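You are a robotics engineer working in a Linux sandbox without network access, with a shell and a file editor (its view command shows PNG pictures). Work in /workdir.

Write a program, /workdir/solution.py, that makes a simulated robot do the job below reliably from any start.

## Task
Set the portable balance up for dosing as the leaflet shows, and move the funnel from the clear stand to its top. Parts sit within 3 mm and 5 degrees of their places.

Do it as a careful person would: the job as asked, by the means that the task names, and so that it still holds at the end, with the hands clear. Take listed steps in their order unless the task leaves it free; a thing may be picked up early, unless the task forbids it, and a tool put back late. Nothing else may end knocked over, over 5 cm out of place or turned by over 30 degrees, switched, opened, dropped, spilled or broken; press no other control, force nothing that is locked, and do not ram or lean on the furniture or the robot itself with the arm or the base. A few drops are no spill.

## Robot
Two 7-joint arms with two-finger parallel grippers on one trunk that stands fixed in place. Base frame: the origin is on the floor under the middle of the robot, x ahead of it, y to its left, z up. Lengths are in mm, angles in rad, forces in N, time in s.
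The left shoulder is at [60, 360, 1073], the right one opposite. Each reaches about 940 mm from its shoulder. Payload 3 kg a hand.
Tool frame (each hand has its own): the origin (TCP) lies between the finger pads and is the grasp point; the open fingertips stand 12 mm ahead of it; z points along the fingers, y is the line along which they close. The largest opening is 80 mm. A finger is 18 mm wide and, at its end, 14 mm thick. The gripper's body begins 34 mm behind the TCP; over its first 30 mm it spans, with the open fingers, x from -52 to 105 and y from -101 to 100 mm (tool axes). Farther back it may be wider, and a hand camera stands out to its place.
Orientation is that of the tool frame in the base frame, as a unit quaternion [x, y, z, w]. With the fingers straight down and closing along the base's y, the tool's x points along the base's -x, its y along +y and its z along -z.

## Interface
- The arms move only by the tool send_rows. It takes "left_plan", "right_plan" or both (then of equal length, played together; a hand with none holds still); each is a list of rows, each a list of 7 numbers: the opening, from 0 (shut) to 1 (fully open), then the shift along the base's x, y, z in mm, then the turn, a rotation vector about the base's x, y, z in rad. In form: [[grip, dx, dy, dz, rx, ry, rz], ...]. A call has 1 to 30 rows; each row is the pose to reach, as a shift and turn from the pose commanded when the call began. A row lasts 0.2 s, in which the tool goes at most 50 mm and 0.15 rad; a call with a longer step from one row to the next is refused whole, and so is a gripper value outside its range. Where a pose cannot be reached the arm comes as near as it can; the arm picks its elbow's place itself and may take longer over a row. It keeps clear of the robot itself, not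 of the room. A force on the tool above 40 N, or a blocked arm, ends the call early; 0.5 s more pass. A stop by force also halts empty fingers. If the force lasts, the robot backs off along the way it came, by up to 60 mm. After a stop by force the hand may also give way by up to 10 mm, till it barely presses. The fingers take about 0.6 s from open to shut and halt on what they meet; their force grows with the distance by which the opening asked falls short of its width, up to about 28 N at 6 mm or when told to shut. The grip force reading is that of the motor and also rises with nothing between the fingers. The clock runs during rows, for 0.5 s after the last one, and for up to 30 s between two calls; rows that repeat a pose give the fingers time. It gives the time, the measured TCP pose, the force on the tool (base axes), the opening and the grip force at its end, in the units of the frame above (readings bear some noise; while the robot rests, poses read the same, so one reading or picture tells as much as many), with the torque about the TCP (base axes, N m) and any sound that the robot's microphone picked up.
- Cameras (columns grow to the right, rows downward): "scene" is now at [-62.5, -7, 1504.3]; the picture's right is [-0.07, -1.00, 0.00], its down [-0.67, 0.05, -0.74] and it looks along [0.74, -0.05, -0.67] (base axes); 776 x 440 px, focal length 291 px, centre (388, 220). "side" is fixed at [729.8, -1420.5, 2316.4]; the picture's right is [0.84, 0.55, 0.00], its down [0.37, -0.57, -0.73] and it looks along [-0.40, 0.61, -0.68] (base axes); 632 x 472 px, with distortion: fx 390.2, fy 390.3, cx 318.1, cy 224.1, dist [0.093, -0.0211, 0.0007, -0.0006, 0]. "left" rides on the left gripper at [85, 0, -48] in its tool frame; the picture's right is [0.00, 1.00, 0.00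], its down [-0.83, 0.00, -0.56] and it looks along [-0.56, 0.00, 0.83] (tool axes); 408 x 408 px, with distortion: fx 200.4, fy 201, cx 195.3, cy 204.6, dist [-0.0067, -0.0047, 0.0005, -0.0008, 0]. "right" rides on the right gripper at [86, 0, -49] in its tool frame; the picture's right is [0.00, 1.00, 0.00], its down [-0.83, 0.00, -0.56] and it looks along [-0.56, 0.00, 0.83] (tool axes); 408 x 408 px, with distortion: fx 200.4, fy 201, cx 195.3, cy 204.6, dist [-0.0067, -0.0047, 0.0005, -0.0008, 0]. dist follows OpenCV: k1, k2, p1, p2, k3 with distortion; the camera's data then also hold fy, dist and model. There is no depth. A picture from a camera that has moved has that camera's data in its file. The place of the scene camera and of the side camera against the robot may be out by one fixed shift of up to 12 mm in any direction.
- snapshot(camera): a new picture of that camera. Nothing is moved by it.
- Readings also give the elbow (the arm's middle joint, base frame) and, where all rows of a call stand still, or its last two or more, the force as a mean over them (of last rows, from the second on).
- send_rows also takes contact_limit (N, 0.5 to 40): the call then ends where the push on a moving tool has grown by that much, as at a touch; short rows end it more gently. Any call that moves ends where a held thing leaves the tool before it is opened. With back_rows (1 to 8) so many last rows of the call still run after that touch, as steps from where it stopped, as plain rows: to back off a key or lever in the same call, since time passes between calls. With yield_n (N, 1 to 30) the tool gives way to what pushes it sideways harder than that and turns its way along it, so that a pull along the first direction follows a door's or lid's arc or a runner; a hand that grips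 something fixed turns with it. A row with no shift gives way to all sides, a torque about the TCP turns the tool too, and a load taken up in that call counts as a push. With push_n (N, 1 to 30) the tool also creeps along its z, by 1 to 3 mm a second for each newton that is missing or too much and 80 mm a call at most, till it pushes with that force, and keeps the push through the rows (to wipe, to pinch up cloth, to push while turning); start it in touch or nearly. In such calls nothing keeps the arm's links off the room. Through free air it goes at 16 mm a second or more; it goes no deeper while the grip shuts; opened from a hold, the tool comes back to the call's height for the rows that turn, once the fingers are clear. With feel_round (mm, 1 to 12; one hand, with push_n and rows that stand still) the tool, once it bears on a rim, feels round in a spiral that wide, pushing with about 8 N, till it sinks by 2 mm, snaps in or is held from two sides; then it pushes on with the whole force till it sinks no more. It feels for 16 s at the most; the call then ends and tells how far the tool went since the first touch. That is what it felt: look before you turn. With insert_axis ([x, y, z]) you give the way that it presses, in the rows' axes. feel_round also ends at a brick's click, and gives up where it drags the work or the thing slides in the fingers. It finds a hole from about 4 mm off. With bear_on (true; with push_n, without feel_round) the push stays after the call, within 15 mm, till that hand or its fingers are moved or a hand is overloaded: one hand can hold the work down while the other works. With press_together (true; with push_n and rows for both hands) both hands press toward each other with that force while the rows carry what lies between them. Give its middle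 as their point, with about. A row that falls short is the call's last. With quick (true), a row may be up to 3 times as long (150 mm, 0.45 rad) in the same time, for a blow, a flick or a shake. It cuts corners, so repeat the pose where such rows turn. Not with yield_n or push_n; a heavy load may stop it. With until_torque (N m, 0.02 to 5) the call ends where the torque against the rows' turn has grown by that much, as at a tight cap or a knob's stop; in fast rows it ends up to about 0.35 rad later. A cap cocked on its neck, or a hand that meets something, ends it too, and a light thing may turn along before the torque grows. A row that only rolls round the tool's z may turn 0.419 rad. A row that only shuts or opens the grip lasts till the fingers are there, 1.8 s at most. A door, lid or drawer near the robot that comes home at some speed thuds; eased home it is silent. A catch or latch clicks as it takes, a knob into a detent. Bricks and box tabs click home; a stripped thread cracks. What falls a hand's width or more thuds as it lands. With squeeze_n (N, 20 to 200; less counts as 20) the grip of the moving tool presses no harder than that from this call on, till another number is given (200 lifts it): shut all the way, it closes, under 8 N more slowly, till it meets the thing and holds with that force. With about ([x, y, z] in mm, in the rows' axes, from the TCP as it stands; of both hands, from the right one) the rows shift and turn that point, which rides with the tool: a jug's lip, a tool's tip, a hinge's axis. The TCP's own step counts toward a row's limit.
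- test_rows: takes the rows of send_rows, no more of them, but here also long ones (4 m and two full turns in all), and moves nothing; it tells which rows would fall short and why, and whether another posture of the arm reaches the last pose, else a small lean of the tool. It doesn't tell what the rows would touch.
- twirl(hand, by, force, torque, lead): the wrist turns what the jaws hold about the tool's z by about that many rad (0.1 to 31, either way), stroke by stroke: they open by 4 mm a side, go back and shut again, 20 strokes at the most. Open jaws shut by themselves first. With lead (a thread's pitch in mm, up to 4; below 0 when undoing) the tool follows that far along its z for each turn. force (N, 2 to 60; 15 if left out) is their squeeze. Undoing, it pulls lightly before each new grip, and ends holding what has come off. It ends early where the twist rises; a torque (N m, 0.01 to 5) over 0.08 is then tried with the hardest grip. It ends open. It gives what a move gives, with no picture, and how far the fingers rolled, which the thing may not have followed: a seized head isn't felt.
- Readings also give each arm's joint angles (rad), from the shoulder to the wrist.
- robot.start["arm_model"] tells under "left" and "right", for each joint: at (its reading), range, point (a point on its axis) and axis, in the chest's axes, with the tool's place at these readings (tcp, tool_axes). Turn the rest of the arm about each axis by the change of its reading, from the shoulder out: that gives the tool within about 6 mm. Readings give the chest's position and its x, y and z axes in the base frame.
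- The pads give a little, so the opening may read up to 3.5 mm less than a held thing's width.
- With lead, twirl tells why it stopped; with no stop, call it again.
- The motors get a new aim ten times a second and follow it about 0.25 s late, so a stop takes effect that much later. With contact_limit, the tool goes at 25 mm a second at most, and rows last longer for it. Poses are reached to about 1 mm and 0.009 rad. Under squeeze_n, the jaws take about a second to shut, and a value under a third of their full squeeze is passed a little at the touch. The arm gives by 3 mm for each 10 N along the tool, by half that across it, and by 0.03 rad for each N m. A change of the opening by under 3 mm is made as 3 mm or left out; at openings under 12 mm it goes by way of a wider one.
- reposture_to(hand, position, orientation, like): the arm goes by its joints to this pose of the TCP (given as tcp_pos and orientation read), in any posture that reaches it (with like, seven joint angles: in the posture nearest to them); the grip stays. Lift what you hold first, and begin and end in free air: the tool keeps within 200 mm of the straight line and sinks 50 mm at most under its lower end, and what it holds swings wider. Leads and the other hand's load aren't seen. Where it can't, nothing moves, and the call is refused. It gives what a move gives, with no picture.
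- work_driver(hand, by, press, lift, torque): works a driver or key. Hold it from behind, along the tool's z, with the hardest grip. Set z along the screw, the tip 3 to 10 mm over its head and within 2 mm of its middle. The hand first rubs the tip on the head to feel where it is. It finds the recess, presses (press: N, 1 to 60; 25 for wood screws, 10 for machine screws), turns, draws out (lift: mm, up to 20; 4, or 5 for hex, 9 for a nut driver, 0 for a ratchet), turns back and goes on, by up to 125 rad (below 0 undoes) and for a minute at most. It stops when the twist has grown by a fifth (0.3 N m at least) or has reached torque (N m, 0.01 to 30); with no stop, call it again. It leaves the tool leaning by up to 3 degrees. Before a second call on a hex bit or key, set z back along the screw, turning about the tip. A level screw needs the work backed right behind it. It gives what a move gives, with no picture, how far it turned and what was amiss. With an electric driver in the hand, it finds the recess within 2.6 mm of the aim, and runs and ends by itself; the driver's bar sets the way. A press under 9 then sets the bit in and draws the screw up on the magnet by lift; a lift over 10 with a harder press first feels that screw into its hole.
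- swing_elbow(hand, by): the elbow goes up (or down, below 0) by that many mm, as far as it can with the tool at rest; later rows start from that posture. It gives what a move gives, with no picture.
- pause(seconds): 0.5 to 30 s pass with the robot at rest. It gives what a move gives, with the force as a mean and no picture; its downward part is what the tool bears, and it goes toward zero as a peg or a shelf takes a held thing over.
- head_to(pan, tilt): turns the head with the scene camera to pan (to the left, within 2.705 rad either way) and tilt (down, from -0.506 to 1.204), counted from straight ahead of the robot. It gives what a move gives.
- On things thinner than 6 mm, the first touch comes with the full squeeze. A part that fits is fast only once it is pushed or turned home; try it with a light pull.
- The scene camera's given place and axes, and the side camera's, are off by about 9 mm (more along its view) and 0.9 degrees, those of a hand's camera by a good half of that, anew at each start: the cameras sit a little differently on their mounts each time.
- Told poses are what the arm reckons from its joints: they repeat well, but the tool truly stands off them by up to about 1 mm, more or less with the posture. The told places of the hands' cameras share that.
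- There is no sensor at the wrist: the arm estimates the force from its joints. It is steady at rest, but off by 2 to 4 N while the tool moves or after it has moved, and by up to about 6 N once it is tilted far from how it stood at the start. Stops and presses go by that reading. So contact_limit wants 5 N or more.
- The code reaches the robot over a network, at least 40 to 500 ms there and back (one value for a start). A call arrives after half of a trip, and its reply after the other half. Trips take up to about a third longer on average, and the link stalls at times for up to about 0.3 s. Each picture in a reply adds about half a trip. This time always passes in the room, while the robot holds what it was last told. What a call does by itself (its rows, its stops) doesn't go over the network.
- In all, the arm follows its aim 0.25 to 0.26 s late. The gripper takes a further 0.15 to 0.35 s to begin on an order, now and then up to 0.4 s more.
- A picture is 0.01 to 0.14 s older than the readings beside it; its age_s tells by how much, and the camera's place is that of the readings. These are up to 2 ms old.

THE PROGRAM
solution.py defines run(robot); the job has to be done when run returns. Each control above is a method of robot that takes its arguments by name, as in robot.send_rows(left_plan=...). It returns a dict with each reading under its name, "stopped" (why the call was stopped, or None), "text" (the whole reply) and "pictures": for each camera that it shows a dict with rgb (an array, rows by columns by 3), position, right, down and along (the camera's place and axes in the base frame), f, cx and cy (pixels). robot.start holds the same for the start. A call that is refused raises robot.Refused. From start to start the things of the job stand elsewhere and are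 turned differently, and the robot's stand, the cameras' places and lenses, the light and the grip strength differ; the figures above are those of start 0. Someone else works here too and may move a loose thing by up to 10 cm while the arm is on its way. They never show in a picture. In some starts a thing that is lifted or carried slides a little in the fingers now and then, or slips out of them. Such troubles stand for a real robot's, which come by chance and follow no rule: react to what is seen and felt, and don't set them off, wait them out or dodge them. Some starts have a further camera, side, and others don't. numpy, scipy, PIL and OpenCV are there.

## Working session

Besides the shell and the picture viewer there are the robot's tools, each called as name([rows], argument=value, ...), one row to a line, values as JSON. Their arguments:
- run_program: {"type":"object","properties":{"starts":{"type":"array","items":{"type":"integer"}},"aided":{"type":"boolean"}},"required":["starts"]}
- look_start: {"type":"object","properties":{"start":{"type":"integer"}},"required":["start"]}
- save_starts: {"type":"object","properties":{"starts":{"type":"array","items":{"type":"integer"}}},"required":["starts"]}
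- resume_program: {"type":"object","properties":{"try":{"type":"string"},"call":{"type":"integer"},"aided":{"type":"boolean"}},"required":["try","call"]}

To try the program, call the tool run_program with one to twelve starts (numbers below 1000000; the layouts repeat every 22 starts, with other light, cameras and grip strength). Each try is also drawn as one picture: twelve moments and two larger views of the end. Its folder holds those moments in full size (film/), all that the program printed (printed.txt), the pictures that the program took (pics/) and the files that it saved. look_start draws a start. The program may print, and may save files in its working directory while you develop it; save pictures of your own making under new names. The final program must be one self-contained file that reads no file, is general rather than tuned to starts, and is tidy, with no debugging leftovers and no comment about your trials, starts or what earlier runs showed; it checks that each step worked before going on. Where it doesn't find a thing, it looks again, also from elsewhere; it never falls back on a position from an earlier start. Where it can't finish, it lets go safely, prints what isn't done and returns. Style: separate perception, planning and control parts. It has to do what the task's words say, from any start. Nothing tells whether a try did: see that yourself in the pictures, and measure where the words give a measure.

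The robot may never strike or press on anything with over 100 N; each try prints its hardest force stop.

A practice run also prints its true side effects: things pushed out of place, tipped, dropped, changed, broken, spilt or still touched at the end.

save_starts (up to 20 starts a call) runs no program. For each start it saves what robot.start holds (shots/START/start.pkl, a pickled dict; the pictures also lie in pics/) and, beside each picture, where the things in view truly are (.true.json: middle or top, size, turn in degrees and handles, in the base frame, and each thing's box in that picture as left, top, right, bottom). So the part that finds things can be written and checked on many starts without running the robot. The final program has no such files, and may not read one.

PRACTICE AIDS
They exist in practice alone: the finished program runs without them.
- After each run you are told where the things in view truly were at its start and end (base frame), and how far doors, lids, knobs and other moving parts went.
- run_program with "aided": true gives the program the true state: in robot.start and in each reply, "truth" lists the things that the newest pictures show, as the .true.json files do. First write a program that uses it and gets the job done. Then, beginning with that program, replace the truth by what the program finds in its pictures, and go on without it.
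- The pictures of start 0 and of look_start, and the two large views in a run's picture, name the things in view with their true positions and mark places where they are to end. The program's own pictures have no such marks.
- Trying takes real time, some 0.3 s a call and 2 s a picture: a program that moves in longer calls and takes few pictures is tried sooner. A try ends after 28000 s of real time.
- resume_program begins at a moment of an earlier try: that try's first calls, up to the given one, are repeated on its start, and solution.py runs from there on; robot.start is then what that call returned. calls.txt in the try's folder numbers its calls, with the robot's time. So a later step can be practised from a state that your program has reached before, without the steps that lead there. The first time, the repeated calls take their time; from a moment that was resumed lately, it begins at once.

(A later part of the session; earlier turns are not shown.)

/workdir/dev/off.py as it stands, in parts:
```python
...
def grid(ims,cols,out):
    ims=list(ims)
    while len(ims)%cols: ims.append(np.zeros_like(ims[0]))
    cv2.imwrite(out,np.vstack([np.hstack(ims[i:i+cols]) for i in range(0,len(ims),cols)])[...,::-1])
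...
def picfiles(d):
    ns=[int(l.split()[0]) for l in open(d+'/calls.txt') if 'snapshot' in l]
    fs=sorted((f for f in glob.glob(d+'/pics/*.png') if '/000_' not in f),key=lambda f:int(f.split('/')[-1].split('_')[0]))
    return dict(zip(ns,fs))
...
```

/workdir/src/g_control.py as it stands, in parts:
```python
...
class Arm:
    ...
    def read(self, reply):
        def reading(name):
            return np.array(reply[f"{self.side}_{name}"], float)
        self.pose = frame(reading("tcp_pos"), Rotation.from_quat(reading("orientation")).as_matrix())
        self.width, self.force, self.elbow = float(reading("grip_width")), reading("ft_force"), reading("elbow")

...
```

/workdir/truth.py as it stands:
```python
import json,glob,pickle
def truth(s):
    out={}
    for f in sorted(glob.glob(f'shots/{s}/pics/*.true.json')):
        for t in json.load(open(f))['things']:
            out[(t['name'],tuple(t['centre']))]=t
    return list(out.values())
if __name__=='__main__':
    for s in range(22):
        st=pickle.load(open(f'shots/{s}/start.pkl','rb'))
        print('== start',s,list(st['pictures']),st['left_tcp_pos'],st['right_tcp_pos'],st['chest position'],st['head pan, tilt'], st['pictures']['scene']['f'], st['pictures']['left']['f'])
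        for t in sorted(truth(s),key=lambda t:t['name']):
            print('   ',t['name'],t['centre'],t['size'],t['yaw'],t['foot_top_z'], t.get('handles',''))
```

```bash
cd /workdir && grep -v '^[0-9] \|^1[0-9] \|^2[0-6] ' runs/014_start1/log.txt | cut -c1-230 | head -150
```

```text
27    rows l 2 [0.  0.  0.6] g80  -> [ 500.2  330.2 1026. ] f [ 0.2 -0.5 -1. ] w 80.0 t 66.5 q7 0.00
28    rows r 2 [0.  0.  0.6] g80  -> [ 500.4 -329.8 1026.3] f [ 1.8  0.3 -0.4] w 80.0 t 67.6 q7 -0.00
29    rows l 14 [ 253.6 -324.6 -107. ] g36  -> [753.3   5.4 918.6] f [-0.2  0.4 -1.4] w 35.5 t 71.3 q7 -1.06
30    rows r 14 [ 253.1  223.  -107. ] g36  -> [ 753.1 -107.2  918.3] f [ 2.  -1.8  0.5] w 35.6 t 74.9 q7 -1.21
32 is_seen balance True (809.6 -50.4 725.5 y-0.0 l0.0) 0.67 0.57 TRUE [780.0, -50.0, 798.0] err [-0.4 -0.4  0.5] yaw -90.0 tilt 0 [0.0s]
33    rows l 4 [ -0.1   0.5 -30. ] g36  -> [753.3   6.4 889.1] f [-0.6 -0.5 -1.1] w 35.5 t 76.9 q7 -1.07
33    rows r 4 [  0.3   0.5 -30. ] g36  -> [ 753.1 -106.4  889.1] f [ 0.  -1.2  0.2] w 35.6 t 76.9 q7 -1.22
34    rows l 8 [  0.   0. -30.] g36 {'contact_limit': 7.0} -> [753.2   6.6 858.5] f [ 0.9  0.5 -0.8] w 35.5 t 79.2 q7 -1.07
34    rows r 8 [  0.   0. -30.] g36 {'contact_limit': 7.0} -> [ 753.4 -106.2  859.3] f [ 2.2 -2.1  0.8] w 35.6 t 79.2 q7 -1.22
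35    rows l 5 [0. 0. 0.] g12  -> [753.5   6.8 858.5] f [ 0.   3.1 -0.7] w 14.0 t 81.3 q7 -1.07
35    rows r 5 [0. 0. 0.] g12  -> [ 753.6 -106.3  859.2] f [ 2.7 -2.1  0.4] w 14.0 t 81.3 q7 -1.22
36    rows l 15 [-47.2   7.7   0. ] g12 {'contact_limit': 25} -> [708.1  14.2 859. ] f [ 6.4  0.2 -0.8] w 14.1 t 84.9 q7 -0.74
36    rows r 15 [-13.8  12.8   0. ] g12 {'contact_limit': 25} -> [740.2 -93.9 858.1] f [ 2.4 -3.7  0. ] w 14.1 t 84.9 q7 -1.46
37    rows l 5 [0. 0. 0.] g36  -> [708.1  14.2 859. ] f [ 0.4  0.2 -1.6] w 36.1 t 87.4 q7 -0.74
37    rows r 5 [0. 0. 0.] g36  -> [739.9 -93.1 859. ] f [ 1.2 -1.1  0.3] w 36.1 t 87.4 q7 -1.47
38    rows l 6 [ 0.  0. 60.] g36  -> [706.7  14.3 918.7] f [-0.6  1.3 -0.8] w 36.1 t 89.3 q7 -0.74
38    rows r 6 [ 0.  0. 60.] g36  -> [739.5 -93.1 919.2] f [ 2.3 -1.4 -2.2] w 36.1 t 89.3 q7 -1.46
40 is_seen balance True (777.4 -25.2 725.5 y16.3 l0.0) 0.67 0.67 TRUE [749.0, -33.0, 798.0] err [-0.4 -0.6  0.5] yaw -74.0 tilt 0 [0.0s]
41    rows l 11 [-206.3  316.5  107. ] g36  -> [ 499.7  330.4 1026. ] f [ 0.  -0.3 -0.2] w 36.1 t 92.8 q7 0.01
42    rows r 16 [-239.6 -236.2  107. ] g36  -> [ 499.8 -329.5 1025.7] f [ 2.9 -0.6  0.4] w 36.1 t 96.8 q7 -0.03
42 choose_transfer the pan on the spindle right cost 0.3 grasp [-0.3  0.  28.2] pick [0. 5. 0.] spare 207 place [16.3  5.  -0. ] spare 29 [0.5s]
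42 plan_view [657.4 138.4 910.7] [-53.7  35.7   0. ] [0.3s]
43    rows l 10 [ 157.4 -191.6 -114.9] g80  -> [657.  138.9 910.8] f [-0.8  2.2 -2.4] w 79.6 t 100.2 q7 -1.30
44    rows r 8 [ 114.1  205.5 -122.3] g52  -> [ 614.  -123.8  903.7] f [ 2.1 -0.7  0.3] w 52.1 t 102.5 q7 0.64
45 is_seen pan True (614.1 -123.6 725.6 y0.0 l0.0) 0.83 TRUE [615.0, -124.0, 738.0] err [-0.9  0.4  0.6] yaw -93.0 tilt 0 [0.0s]
46    rows r 11 [  -0.3    0.9 -129. ] g52  -> [ 613.9 -122.9  774.9] f [ 1.3 -0.3  1. ] w 52.1 t 105.6 q7 0.78
47 is_seen pan False (612.8 -120.0 725.6 y0.0 l0.0) 0.06 TRUE [622.0, -181.0, 738.0] err [-9.2 61.   0.6] yaw -96.0 tilt 0 [0.0s]
48    rows r 9 [  0.    0.  130.7] g52  -> [ 613.6 -123.4  905.3] f [ 0.2 -0.2  0.6] w 52.1 t 108.3 q7 0.64
49 seek pan True ['(620.9 -180.9 725.6 y0.0 l0.0)0.84'] [0.2s]
49 choose_transfer the pan on the spindle right cost 0.3 grasp [-0.3  0.  28.2] pick [-15.   5.   0.] spare 219 place [16.3  5.  -0. ] spare 29 [0.3s]
49 plan_view [657.4 138.4 910.7] [-53.7  35.7   0. ] [0.3s]
50    rows l 2 [0. 0. 0.] g80  -> [657.2 138.9 911. ] f [ 0.2  1.4 -2.8] w 79.6 t 110.4 q7 -1.30
51    rows r 3 [  6.8 -57.2  -1.7] g52  -> [ 620.6 -180.5  903.7] f [ 0.9 -1.1  0.4] w 52.1 t 111.7 q7 0.80
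52 is_seen pan True (620.8 -180.4 725.6 y0.0 l0.0) 0.84 TRUE [622.0, -181.0, 738.0] err [-1.2  0.6  0.6] yaw -96.0 tilt 0 [0.0s]
53    rows r 11 [  -0.2    0.6 -129. ] g52  -> [ 620.7 -180.   774.6] f [ 1.7 -0.7  0.3] w 52.1 t 114.8 q7 0.93
54 is_seen pan True (621.0 -180.3 725.6 y0.0 l0.0) 0.68 TRUE [622.0, -181.0, 738.0] err [-1.   0.7  0.6] yaw -96.0 tilt 0 [0.0s]
55    rows r 8 [  0.    0.  -20.5] g52 {'contact_limit': 7.0} -> [ 620.  -179.6  754. ] f [ 0.7 -1.7 -0.1] w 52.1 t 117.4 q7 0.95
56 is_seen pan True (621.2 -180.4 725.6 y0.0 l0.0) 0.54 TRUE [622.0, -181.0, 738.0] err [-0.8  0.6  0.6] yaw -96.0 tilt 0 [0.0s]
57    rows r 3 [0. 0. 0.] g0  -> [ 619.9 -179.6  754.1] f [ 0.6 -1.4 -0.3] w 32.5 t 119.8 q7 0.95
58    rows r 8 [ 0.  0. 30.] g0  -> [ 620.7 -179.5  783.8] f [ 0.6 -1.1 -2.4] w 32.5 t 122.1 q7 0.94
59    rows r 9 [  0.    0.  135.1] g0  -> [ 620.3 -179.6  918.9] f [ 0.9  0.8 -0.4] w 32.5 t 124.6 q7 0.78
60    rows r 9 [155.5 155.   -0. ] g0  -> [776.2 -24.7 919.2] f [ 0.1 -2.3 -0.4] w 32.2 t 127.1 q7 0.59
61    rows r 11 [   0.    -0.  -100.1] g0  -> [775.7 -24.5 818.6] f [ 2.1 -1.   0.5] w 32.2 t 130.0 q7 0.60
63 is_seen pan True (777.3 -24.6 790.0 y16.2 l0.9) 0.65 0.57 TRUE [778.0, -24.0, 802.0] err [-0.9 -0.6  1. ] yaw -75.0 tilt 0 [0.0s]
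63 is_seen balance True (776.8 -25.1 725.5 y16.2 l0.0) 0.64 0.66 TRUE [749.0, -33.0, 798.0] err [-1.  -0.5  0.5] yaw -74.0 tilt 0 [0.0s]
63 measure_held pan True off seat [ 0.6  0.3 15.5 -0.3 -0.8  0. ] [0.2s]
64    rows r 4 [-0.1 -0.5  0.5] g0  -> [775.6 -25.7 819.4] f [ 2.5 -0.4 -0.3] w 32.2 t 132.1 q7 0.60
65    rows r 3 [ 0.   0.7 -0.3] g0  -> [775.7 -24.5 819.5] f [ 2.2 -1.5 -0.3] w 32.2 t 133.3 q7 0.59
66    rows r 2 [-0.1 -0.5 -0.4] g0  -> [775.7 -24.5 819.5] f [ 2.2 -1.4 -0.3] w 32.2 t 134.4 q7 0.59
68 is_seen pan True (777.2 -24.6 790.3 y16.1 l0.0) 0.70 0.59 TRUE [778.0, -24.0, 803.0] err [-0.8 -0.6  0.3] yaw -75.0 tilt 1 [0.0s]
68 is_seen balance True (776.9 -25.0 725.5 y16.2 l0.0) 0.62 0.66 TRUE [749.0, -33.0, 798.0] err [-0.9 -0.4  0.5] yaw -74.0 tilt 0 [0.0s]
68 measure_held pan True off seat [ 0.4  0.3 15.7 -0.   0.   0. ] [0.2s]
69    rows r 2 [-0.3 -0.5  0.3] g0  -> [775.6 -25.7 819.1] f [ 1.9 -1.1  0.1] w 32.2 t 136.1 q7 0.59
70    rows r 2 [-0.2  0.7  0.7] g0  -> [775.7 -24.5 820. ] f [ 2.2 -1.8 -0.7] w 32.2 t 137.1 q7 0.59
71    rows r 2 [-0.3 -0.5 -0.2] g0  -> [775.  -25.4 819.3] f [ 2.2 -1.  -1.5] w 32.2 t 138.2 q7 0.59
73 is_seen pan True (776.3 -25.5 790.4 y16.1 l0.1) 0.72 0.59 TRUE [777.0, -25.0, 803.0] err [-0.7 -0.5  0.4] yaw -75.0 tilt 1 [0.0s]
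73 is_seen balance True (776.8 -25.1 725.5 y16.2 l0.0) 0.63 0.65 TRUE [749.0, -33.0, 798.0] err [-1.1 -0.4  0.5] yaw -74.0 tilt 0 [0.0s]
73 measure_held pan True off seat [-0.6 -0.3 15.9 -0.   0.1 -0. ] [0.1s]
74    rows r 2 [0.5 0.4 0.1] g0  -> [775.  -25.4 819.4] f [ 2.2 -0.9 -1.2] w 32.2 t 139.8 q7 0.59
75    rows r 2 [ 0.5  0.4 -0. ] g0  -> [775.8 -24.5 819.3] f [ 2.2 -1.4 -2. ] w 32.2 t 140.9 q7 0.59
76    rows r 2 [-0.3 -0.5  0.1] g0  -> [775.8 -24.5 819.3] f [ 2.2 -1.6 -2. ] w 32.2 t 142.0 q7 0.59
78 is_seen pan True (777.4 -24.3 790.3 y16.1 l0.0) 0.69 0.62 TRUE [778.0, -24.0, 803.0] err [-0.6 -0.3  0.3] yaw -75.0 tilt 1 [0.0s]
78 is_seen balance True (776.9 -24.9 725.5 y16.2 l0.0) 0.64 0.65 TRUE [749.0, -33.0, 798.0] err [-0.9 -0.3  0.5] yaw -74.0 tilt 0 [0.0s]
78 measure_held pan True off seat [ 0.6  0.5 15.8 -0.  -0.   0. ] [0.2s]
79    rows r 2 [-0.4 -0.7  0.2] g0  -> [775.  -25.7 820.5] f [ 2.2 -0.8 -2.1] w 32.2 t 143.7 q7 0.59
80    rows r 3 [ 0.4  0.5 -1. ] g0  -> [775.8 -25.5 819.2] f [ 1.9 -1.  -1.4] w 32.2 t 145.0 q7 0.59
81    rows r 2 [-0.4  0.3  0.3] g0  -> [775.8 -25.6 819.1] f [ 2.  -1.  -1.2] w 32.2 t 146.0 q7 0.59
83 is_seen pan True (777.1 -25.3 789.8 y16.2 l0.1) 0.71 0.57 TRUE [778.0, -25.0, 803.0] err [-1.  -0.3 -0.2] yaw -75.0 tilt 1 [0.0s]
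83 is_seen balance True (776.7 -24.9 725.5 y16.2 l0.0) 0.63 0.66 TRUE [749.0, -33.0, 798.0] err [-1.1 -0.3  0.5] yaw -74.0 tilt 0 [0.0s]
83 measure_held pan True off seat [ 0.2 -0.5 15.3 -0.  -0.1  0. ] [0.3s]
84    rows r 2 [-0.3  0.4  0.7] g0  -> [774.6 -24.4 820. ] f [ 2.9 -1.3 -1.1] w 32.2 t 147.8 q7 0.59
85    rows r 2 [ 0.9 -0.8 -0.2] g0  -> [775.8 -25.6 819.7] f [ 2.4 -0.8 -0.9] w 32.2 t 148.9 q7 0.59
86    rows r 2 [-0.3  0.4  0.1] g0  -> [775.8 -25.5 819.9] f [ 2.3 -0.7 -0.7] w 32.2 t 149.9 q7 0.59
87    rows r 12 [  0.   0. -14.] g0 {'contact_limit': 7.0} -> [775.6 -25.4 805.5] f [ 1.9  0.  -0.7] w 32.2 t 153.0 q7 0.59
88    rows r 3 [ 0.   0.  -1.6] g0 {'contact_limit': 10} -> [775.7 -25.5 804.3] f [ 1.6 -0.5 -0.1] w 32.2 t 154.3 q7 0.59
89    rows r 3 [0. 0. 0.] g52  -> [775.7 -25.5 804.4] f [ 1.7 -0.6  0.3] w 52.2 t 155.9 q7 0.59
90    rows r 8 [ 0.   0.  45.5] g52  -> [775.2 -24.6 850.1] f [1.4 0.2 0.6] w 52.2 t 158.2 q7 0.59
92 is_seen pan True (776.9 -25.1 774.4 y16.2 l0.3) 0.66 0.69 TRUE [778.0, -25.0, 787.0] err [-1.2 -0.1  0.4] yaw -75.0 tilt 0 [0.0s]
92 measure_seated the pan on the spindle [0.2 0.3] [-0.  -0.1 -0.1  0.2 -0.3  0. ] [0.2s]
93    rows r 5 [ 0.   0.  55.5] g52  -> [775.1 -25.1 906. ] f [ 0.  -1.3 -1.1] w 52.2 t 160.5 q7 0.57
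93 choose_transfer the vial in the pan right cost 1.1 grasp [-0.3  0.  32.7] pick [0. 5. 0.] spare 233 place [16.2  5.3  0.2] spare 33 [0.7s]
93 plan_view [615.2 104.8 987.3] [-38.8  23.7   0. ] [0.5s]
94    rows l 4 [-42.2 -33.6  76.6] g80  -> [615.2 105.2 987.9] f [-0.4  0.1 -3.1] w 79.6 t 163.3 q7 -0.42
95    rows r 9 [-142.4 -263.9   -1.8] g44  -> [ 632.4 -289.3  903.9] f [ 0.6 -0.7  2.7] w 44.2 t 165.8 q7 0.32
96 is_seen vial True (632.8 -288.0 725.6 y0.0 l0.0) 0.45 TRUE [635.0, -288.0, 753.0] err [-2.2  0.   1.1] yaw -89.0 tilt 0 [0.0s]
97    rows r 9 [ -0.5   0.9 -98. ] g44  -> [ 632.4 -287.8  806. ] f [ 1.7 -1.4  0.5] w 44.2 t 168.5 q7 0.44
98 is_seen vial True (632.9 -287.8 725.6 y0.0 l0.0) 0.24 TRUE [635.0, -288.0, 753.0] err [-2.1  0.2  1.1] yaw -89.0 tilt 0 [0.0s]
99    rows r 2 [ 0.2  0.  -0.7] g44  -> [ 632.4 -287.6  804.8] f [ 1.7 -1.3  0.9] w 44.2 t 169.8 q7 0.45
100    rows r 2 [ 0.2 -0.2  0.5] g44  -> [ 632.4 -287.6  804.8] f [ 2.  -1.3  0.9] w 44.2 t 170.9 q7 0.45
101    rows r 2 [ 0.2 -0.2  0.5] g44  -> [ 633.6 -288.7  805.7] f [1.3 0.3 0.1] w 44.2 t 172.0 q7 0.45
102    rows r 14 [  0.   0. -47.] g44 {'contact_limit': 7.0} -> [ 633.1 -288.4  758.8] f [ 1.4 -2.2  1.4] w 44.2 t 175.4 q7 0.50
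103 is_seen vial True (633.2 -287.7 725.6 y0.0 l0.0) 0.25 TRUE [635.0, -288.0, 753.0] err [-1.8  0.3  1.1] yaw -89.0 tilt 0 [0.0s]
104    rows r 3 [0. 0. 0.] g0  -> [ 633.1 -288.4  758.8] f [ 1.4 -2.1  1.4] w 24.4 t 177.3 q7 0.50
105    rows r 8 [ 0.  0. 30.] g0  -> [ 633.2 -287.9  788.6] f [ 1.4 -1.1 -1.4] w 24.4 t 179.6 q7 0.47
106    rows r 9 [  0.    0.  135.2] g0  -> [ 633.2 -288.2  924. ] f [ 1.5 -0.1 -0.4] w 24.4 t 182.1 q7 0.30
107    rows r 12 [143.6 263.   -0. ] g0  -> [776.7 -25.6 923.2] f [ 0.9 -2.6 -1.8] w 24.4 t 185.3 q7 0.33
108    rows r 10 [  0.    0.  -84.2] g0  -> [776.8 -25.3 840. ] f [ 3.6 -1.3  0.4] w 24.4 t 187.9 q7 0.35
110 is_seen vial True (776.9 -24.6 807.2 y16.1 l0.3) 0.27 0.14 TRUE [779.0, -24.0, 835.0] err [-2.1 -0.8  0.7] yaw -72.0 tilt 0 [0.0s]
110 is_seen pan True (776.6 -25.3 774.9 y16.2 l0.3) 0.68 0.58 TRUE [778.0, -25.0, 787.0] err [-1.5 -0.4  0.9] yaw -75.0 tilt 0 [0.0s]
110 measure_held vial True off seat [ 0.7  0.6 19.3  0.1  0.2  0. ] [0.3s]
111    rows r 2 [-0.5 -0.7 -0.3] g0  -> [776.4 -26.1 839.3] f [ 2.7 -1.3 -0.4] w 24.4 t 189.7 q7 0.36
112    rows r 2 [-0.1  0.1  0.4] g0  -> [776.4 -26.  839.3] f [ 2.4 -1.1 -0.7] w 24.4 t 190.8 q7 0.35
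113    rows r 2 [-0.1 -0.   0.4] g0  -> [776.2 -26.  840.1] f [ 2.  -1.5 -2.1] w 24.4 t 191.8 q7 0.36
115 is_seen vial True (776.8 -25.1 807.0 y16.0 l0.7) 0.28 0.15 TRUE [778.0, -25.0, 835.0] err [-1.5 -0.3  0.5] yaw -72.0 tilt 1 [0.0s]
115 is_seen pan True (776.2 -25.3 775.0 y16.2 l0.3) 0.69 0.58 TRUE [778.0, -25.0, 787.0] err [-1.8 -0.3  1. ] yaw -75.0 tilt 0 [0.0s]
115 measure_held vial True off seat [ 0.7  0.1 18.9 -0.  -0.4 -0. ] [0.2s]
116    rows r 2 [-0.4 -0.1  0.1] g0  -> [776.2 -25.8 840.2] f [ 1.7 -1.4 -2. ] w 24.4 t 193.6 q7 0.36
117    rows r 2 [-0.4 -0.3 -0. ] g0  -> [775.3 -25.9 840.2] f [ 2.3 -2.3 -1.4] w 24.4 t 194.6 q7 0.36
118    rows r 2 [ 0.5 -0.2 -0. ] g0  -> [776.  -26.9 840.2] f [ 2.  -1.2 -1.3] w 24.4 t 195.7 q7 0.36
120 is_seen vial True (776.5 -25.9 806.9 y16.0 l0.7) 0.26 0.16 TRUE [778.0, -26.0, 835.0] err [-1.8 -0.1  0.4] yaw -72.0 tilt 1 [0.0s]
120 is_seen pan True (776.1 -25.3 775.0 y16.2 l0.3) 0.67 0.60 TRUE [778.0, -25.0, 787.0] err [-1.9 -0.3  1. ] yaw -75.0 tilt 0 [0.0s]
120 measure_held vial True off seat [ 0.4 -0.6 18.9 -0.  -0.4  0. ] [0.2s]
121    rows r 3 [-0.2  0.6  0.1] g0  -> [775.1 -25.8 840. ] f [ 2.3 -1.3 -1. ] w 24.4 t 197.6 q7 0.36
122    rows r 3 [ 0.7 -0.5  0.3] g0  -> [776.1 -25.6 841.1] f [ 1.6 -0.6 -0.6] w 24.4 t 198.8 q7 0.35
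123    rows r 2 [-0.3 -0.7 -0.8] g0  -> [776.2 -26.9 839.8] f [ 1.9 -0.7 -0.2] w 24.4 t 199.9 q7 0.35
125 is_seen vial True (776.3 -26.2 806.7 y16.1 l0.2) 0.26 0.13 TRUE [778.0, -26.0, 835.0] err [-1.8 -0.3  0.2] yaw -72.0 tilt 0 [0.0s]
125 is_seen pan True (776.0 -25.1 775.1 y16.2 l0.3) 0.66 0.61 TRUE [778.0, -25.0, 787.0] err [-2.  -0.2  1.1] yaw -75.0 tilt 0 [0.0s]
125 measure_held vial True off seat [ 0.1 -1.  18.7  0.   0.1 -0. ] [0.2s]
126    rows r 2 [-0.3  1.   0.4] g0  -> [776.1 -26.1 840.8] f [ 1.4 -1.1 -0.7] w 24.4 t 201.6 q7 0.35
127    rows r 2 [-0.2  0.2 -0.6] g0  -> [776.2 -25.8 839.7] f [ 1.2 -0.9  0.1] w 24.4 t 202.6 q7 0.37
128    rows r 3 [-0.4 -0.1  0.5] g0  -> [775.  -26.2 839.9] f [ 0.7 -0.6  0.9] w 24.4 t 203.9 q7 0.35
130 is_seen vial True (775.1 -25.6 807.0 y16.5 l0.2) 0.25 0.13 TRUE [777.0, -25.0, 835.0] err [-2.  -0.7  0.5] yaw -72.0 tilt 0 [0.0s]
130 is_seen pan True (776.1 -25.1 775.1 y16.2 l0.3) 0.68 0.59 TRUE [778.0, -25.0, 787.0] err [-1.9 -0.2  1.1] yaw -75.0 tilt 0 [0.0s]
130 measure_held vial True off seat [-1.  -0.1 19.  -0.   0.1 -0. ] [0.2s]
131    rows r 2 [1.  0.4 0. ] g0  -> [776.1 -26.1 839.9] f [ 0.3 -0.9  0.8] w 24.4 t 205.6 q7 0.35
132    rows r 12 [  0.   0. -14.] g0 {'contact_limit': 7.0} -> [776.4 -26.  826.5] f [-0.2 -0.9  1.9] w 24.4 t 208.7 q7 0.35
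133    rows r 4 [ 0.   0.  -4.5] g0 {'contact_limit': 10} -> [776.5 -25.8 822. ] f [ 0.7 -1.   2.8] w 24.4 t 210.2 q7 0.35
134    rows r 3 [0. 0. 0.] g44  -> [776.5 -25.8 822. ] f [ 0.6 -1.   2.7] w 44.4 t 211.8 q7 0.35
135    rows r 12 [ 0.  0. 72.] g44  -> [776.4 -26.1 894.3] f [ 0.9 -1.5 -0.8] w 44.4 t 214.9 q7 0.34
137 is_seen vial True (777.3 -25.4 788.2 y16.5 l1.0) 0.37 0.23 TRUE [778.0, -25.0, 816.0] err [-1.2 -0.3  0.7] yaw -72.0 tilt 0 [0.0s]
137 measure_seated the vial in the pan [0.8 0.9] [ 1.1 -0.6  0.1 -0.6 -0.7 -0. ] [0.2s]
138    rows r 3 [ 0.   0.  11.3] g44  -> [776.3 -25.6 905. ] f [ 1.2 -2.1  0.1] w 44.4 t 216.9 q7 0.33
138 choose_transfer the back pane in its slots left cost 3.7 grasp [-14.   0.  95.] pick [15. 35. -0.] spare 261 place [-73.8  35.   -0. ] spare 26 [0.6s]
138 plan_view [ 822.3 -148.4 1016. ] [86.2 23.7  0. ] [0.2s]
139    rows r 11 [  46.6 -122.8  111.4] g80  -> [ 822.7 -148.4 1016.6] f [3.3 0.2 0.6] w 80.0 t 220.6 q7 -1.16
140    rows l 9 [ 56.1 128.8 -81.7] g20  -> [671.3 233.9 905.8] f [ 0.4  1.3 -0.7] w 20.0 t 223.1 q7 0.88
141 is_seen pane True (685.5 236.7 733.6 y14.8 l0.0) 0.75 TRUE [684.0, 237.0, 782.0] err [ 1.5 -0.3  0.6] yaw 15.0 tilt 0 [0.0s]
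142    rows l 6 [  0.7  -0.5 -49. ] g20  -> [671.9 233.9 856.5] f [ 0.   0.3 -0.1] w 20.0 t 225.2 q7 0.90
143 is_seen pane True (691.0 238.1 733.6 y14.9 l0.0) 0.63 TRUE [684.0, 237.0, 782.0] err [7.  1.1 0.6] yaw 15.0 tilt 0 [0.0s]
144    rows l 4 [5.6 0.6 0.1] g20  -> [677.2 234.  856.8] f [-0.1  1.3 -0.4] w 20.0 t 226.9 q7 0.89
145    rows l 3 [ 0.3  0.5 -0.2] g20  -> [677.6 234.7 856.9] f [ 0.6  0.6 -0.3] w 20.0 t 228.2 q7 0.90
146    rows l 3 [-0.1 -0.2 -0.3] g20  -> [677.5 234.8 855.8] f [-0.2  1.6  0.3] w 20.0 t 229.4 q7 0.89
147    rows l 10 [  0.   0. -28.] g20 {'contact_limit': 7.0} -> [677.8 234.5 828.5] f [ 0.5  1.1 -0.8] w 20.0 t 232.1 q7 0.91
149    rows l 6 [ 0.   0.  77.1] g20  -> [677.6 234.5 905.4] f [ 1.1  0.2 -0.3] w 20.0 t 234.2 q7 0.85
150 seek pane True ['(685.4 236.6 733.6 y14.8 l0.0)0.74', '(694.1 197.6 733.6 y14.9 l0.0)0.56', '(637.2 224.0 733.6 y14.8 l0.0)0.54', '(705.2 159.0 733.6 y15.0 l0.0)0.51'] [0.6s]
150 choose_transfer the back pane in its slots left cost 3.7 grasp [-14.   0.  95.] pick [14.9 35.   0. ] spare 241 place [-73.8  35.   -0. ] spare 26 [0.7s]
150 plan_view [ 822.3 -148.4 1016. ] [86.2 23.7  0. ] [0.2s]
151    rows r 2 [0. 0. 0.] g80  -> [ 822.7 -148.4 1016.6] f [ 3.8 -0.2  0. ] w 80.0 t 237.0 q7 -1.16
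152    rows l 2 [  2.7 -40.1   0.4] g20  -> [680.5 194.2 905.9] f [-0.1  1.7 -1.6] w 20.0 t 238.3 q7 0.90
153 is_seen pane True (695.3 197.8 733.6 y14.8 l0.0) 0.74 TRUE [695.0, 199.0, 782.0] err [ 0.3 -1.2  0.6] yaw 15.0 tilt 0 [0.0s]
```

```bash
cd /workdir && grep -v '^[0-9] \|^1[0-9] \|^2[0-6] ' runs/014_start1/log.txt | cut -c1-230 | sed -n '151,200p' | grep -v rows; ls runs/014_start1/pics | tail -30 | tr '\n' ' '; cat dev/mont.py; python3 - <<'EOF'
exec(open('/workdir/dev/off.py').read())
d='runs/014_start1'; pf=picfiles(d)
print({n:pf[n].split('/')[-1] for n in pf if n>135})
ims=[cv2.imread(pf[n])[::-1,::-1,::-1] for n in (141,143,148)]
grid(ims,3,'v/a.png')
EOF
```

```text
155 is_seen pane True (691.5 196.6 733.6 y14.6 l0.0) 0.64 TRUE [695.0, 199.0, 782.0] err [-3.5 -2.4  0.6] yaw 15.0 tilt 0 [0.0s]
161 seek pane True ['(698.7 198.7 733.6 y14.9 l0.0)0.76', '(738.7 209.2 733.6 y14.9 l0.0)0.57', '(705.4 158.8 733.6 y15.1 l0.0)0.56', '(683.7 236.8 733.6 y15.3 l0.0)0.55'] [0.5s]
161 choose_transfer the back pane in its slots left cost 3.6 grasp [-14.   0.  95.] pick [14.9 35.  -0. ] spare 237 place [-73.8  35.   -0. ] spare 26 [0.3s]
161 plan_view [ 822.3 -148.4 1016. ] [86.2 23.7  0. ] [0.1s]
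164 is_seen pane True (698.5 198.7 733.6 y14.8 l0.0) 0.74 TRUE [695.0, 199.0, 782.0] err [ 3.5 -0.3  0.6] yaw 15.0 tilt 0 [0.0s]
166 is_seen pane True (701.9 199.6 733.6 y14.9 l0.0) 0.64 TRUE [695.0, 199.0, 782.0] err [6.9 0.6 0.6] yaw 15.0 tilt 0 [0.0s]
172 seek pane True ['(695.3 198.1 733.6 y15.0 l0.0)0.79', '(637.6 182.7 733.6 y14.9 l0.0)0.60', '(683.4 236.7 733.6 y15.4 l0.0)0.56', '(743.3 211.0 733.6 y15.2 l0.0)0.55'] [0.4s]
172 choose_transfer the back pane in its slots left cost 3.5 grasp [-25.8   0.   94.9] pick [14.9 30.  -0. ] spare 290 place [-73.8  30.   -0. ] spare 27 [0.5s]
172 plan_view [ 786.6 -141.3 1016. ] [71.2 23.7  0. ] [0.0s]
176 seek pane True ['(697.1 197.9 733.6 y14.7 l0.0)0.73', '(705.6 158.6 733.6 y15.0 l0.0)0.55', '(684.6 236.6 733.6 y15.1 l0.0)0.53', '(608.7 147.0 733.6 y177.4 l0.0)0.50'] [0.6s]
176 TROUBLE could not take the pane
162_left.json 162_left.png 167_left.json 167_left.png 169_left.json 169_left.png 174_left.json 174_left.png 176_left.json 176_left.png 180_left.json 180_left.png 182_left.json 182_left.png 186_left.json 186_left.png 188_left.json 188_left.png 192_left.json 192_left.png 194_left.json 194_left.png 198_left.json 198_left.png 200_left.json 200_left.png 204_left.json 204_left.png 205_left.json 205_left.png import sys
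from PIL import Image, ImageDraw
def mont(fs,out,cols=3,size=660,rot=True):
    rows=(len(fs)+cols-1)//cols
    W=Image.new('RGB',(size*cols,size*rows))
    for i,f in enumerate(fs):
        im=Image.open(f).convert('RGB')
        if rot and im.size[0]==im.size[1]: im=im.rotate(180)
        im=im.resize((size,int(size*im.size[1]/im.size[0])),Image.BICUBIC)
        ImageDraw.Draw(im).text((4,4),f.split('/')[-1],fill=(255,255,0))
        W.paste(im,((i%cols)*size,(i//cols)*size))
    W.save(out)
if __name__=='__main__':
    mont(sys.argv[4:],sys.argv[1],int(sys.argv[2]),int(sys.argv[3]))
{136: '161_right.png', 137: '162_left.png', 141: '167_left.png', 143: '169_left.png', 148: '174_left.png', 150: '176_left.png', 153: '180_left.png', 155: '182_left.png', 159: '186_left.png', 161: '188_left.png', 164: '192_left.png', 166: '194_left.png', 170: '198_left.png', 172: '200_left.png', 175: '204_left.png', 176: '205_left.png'}
```

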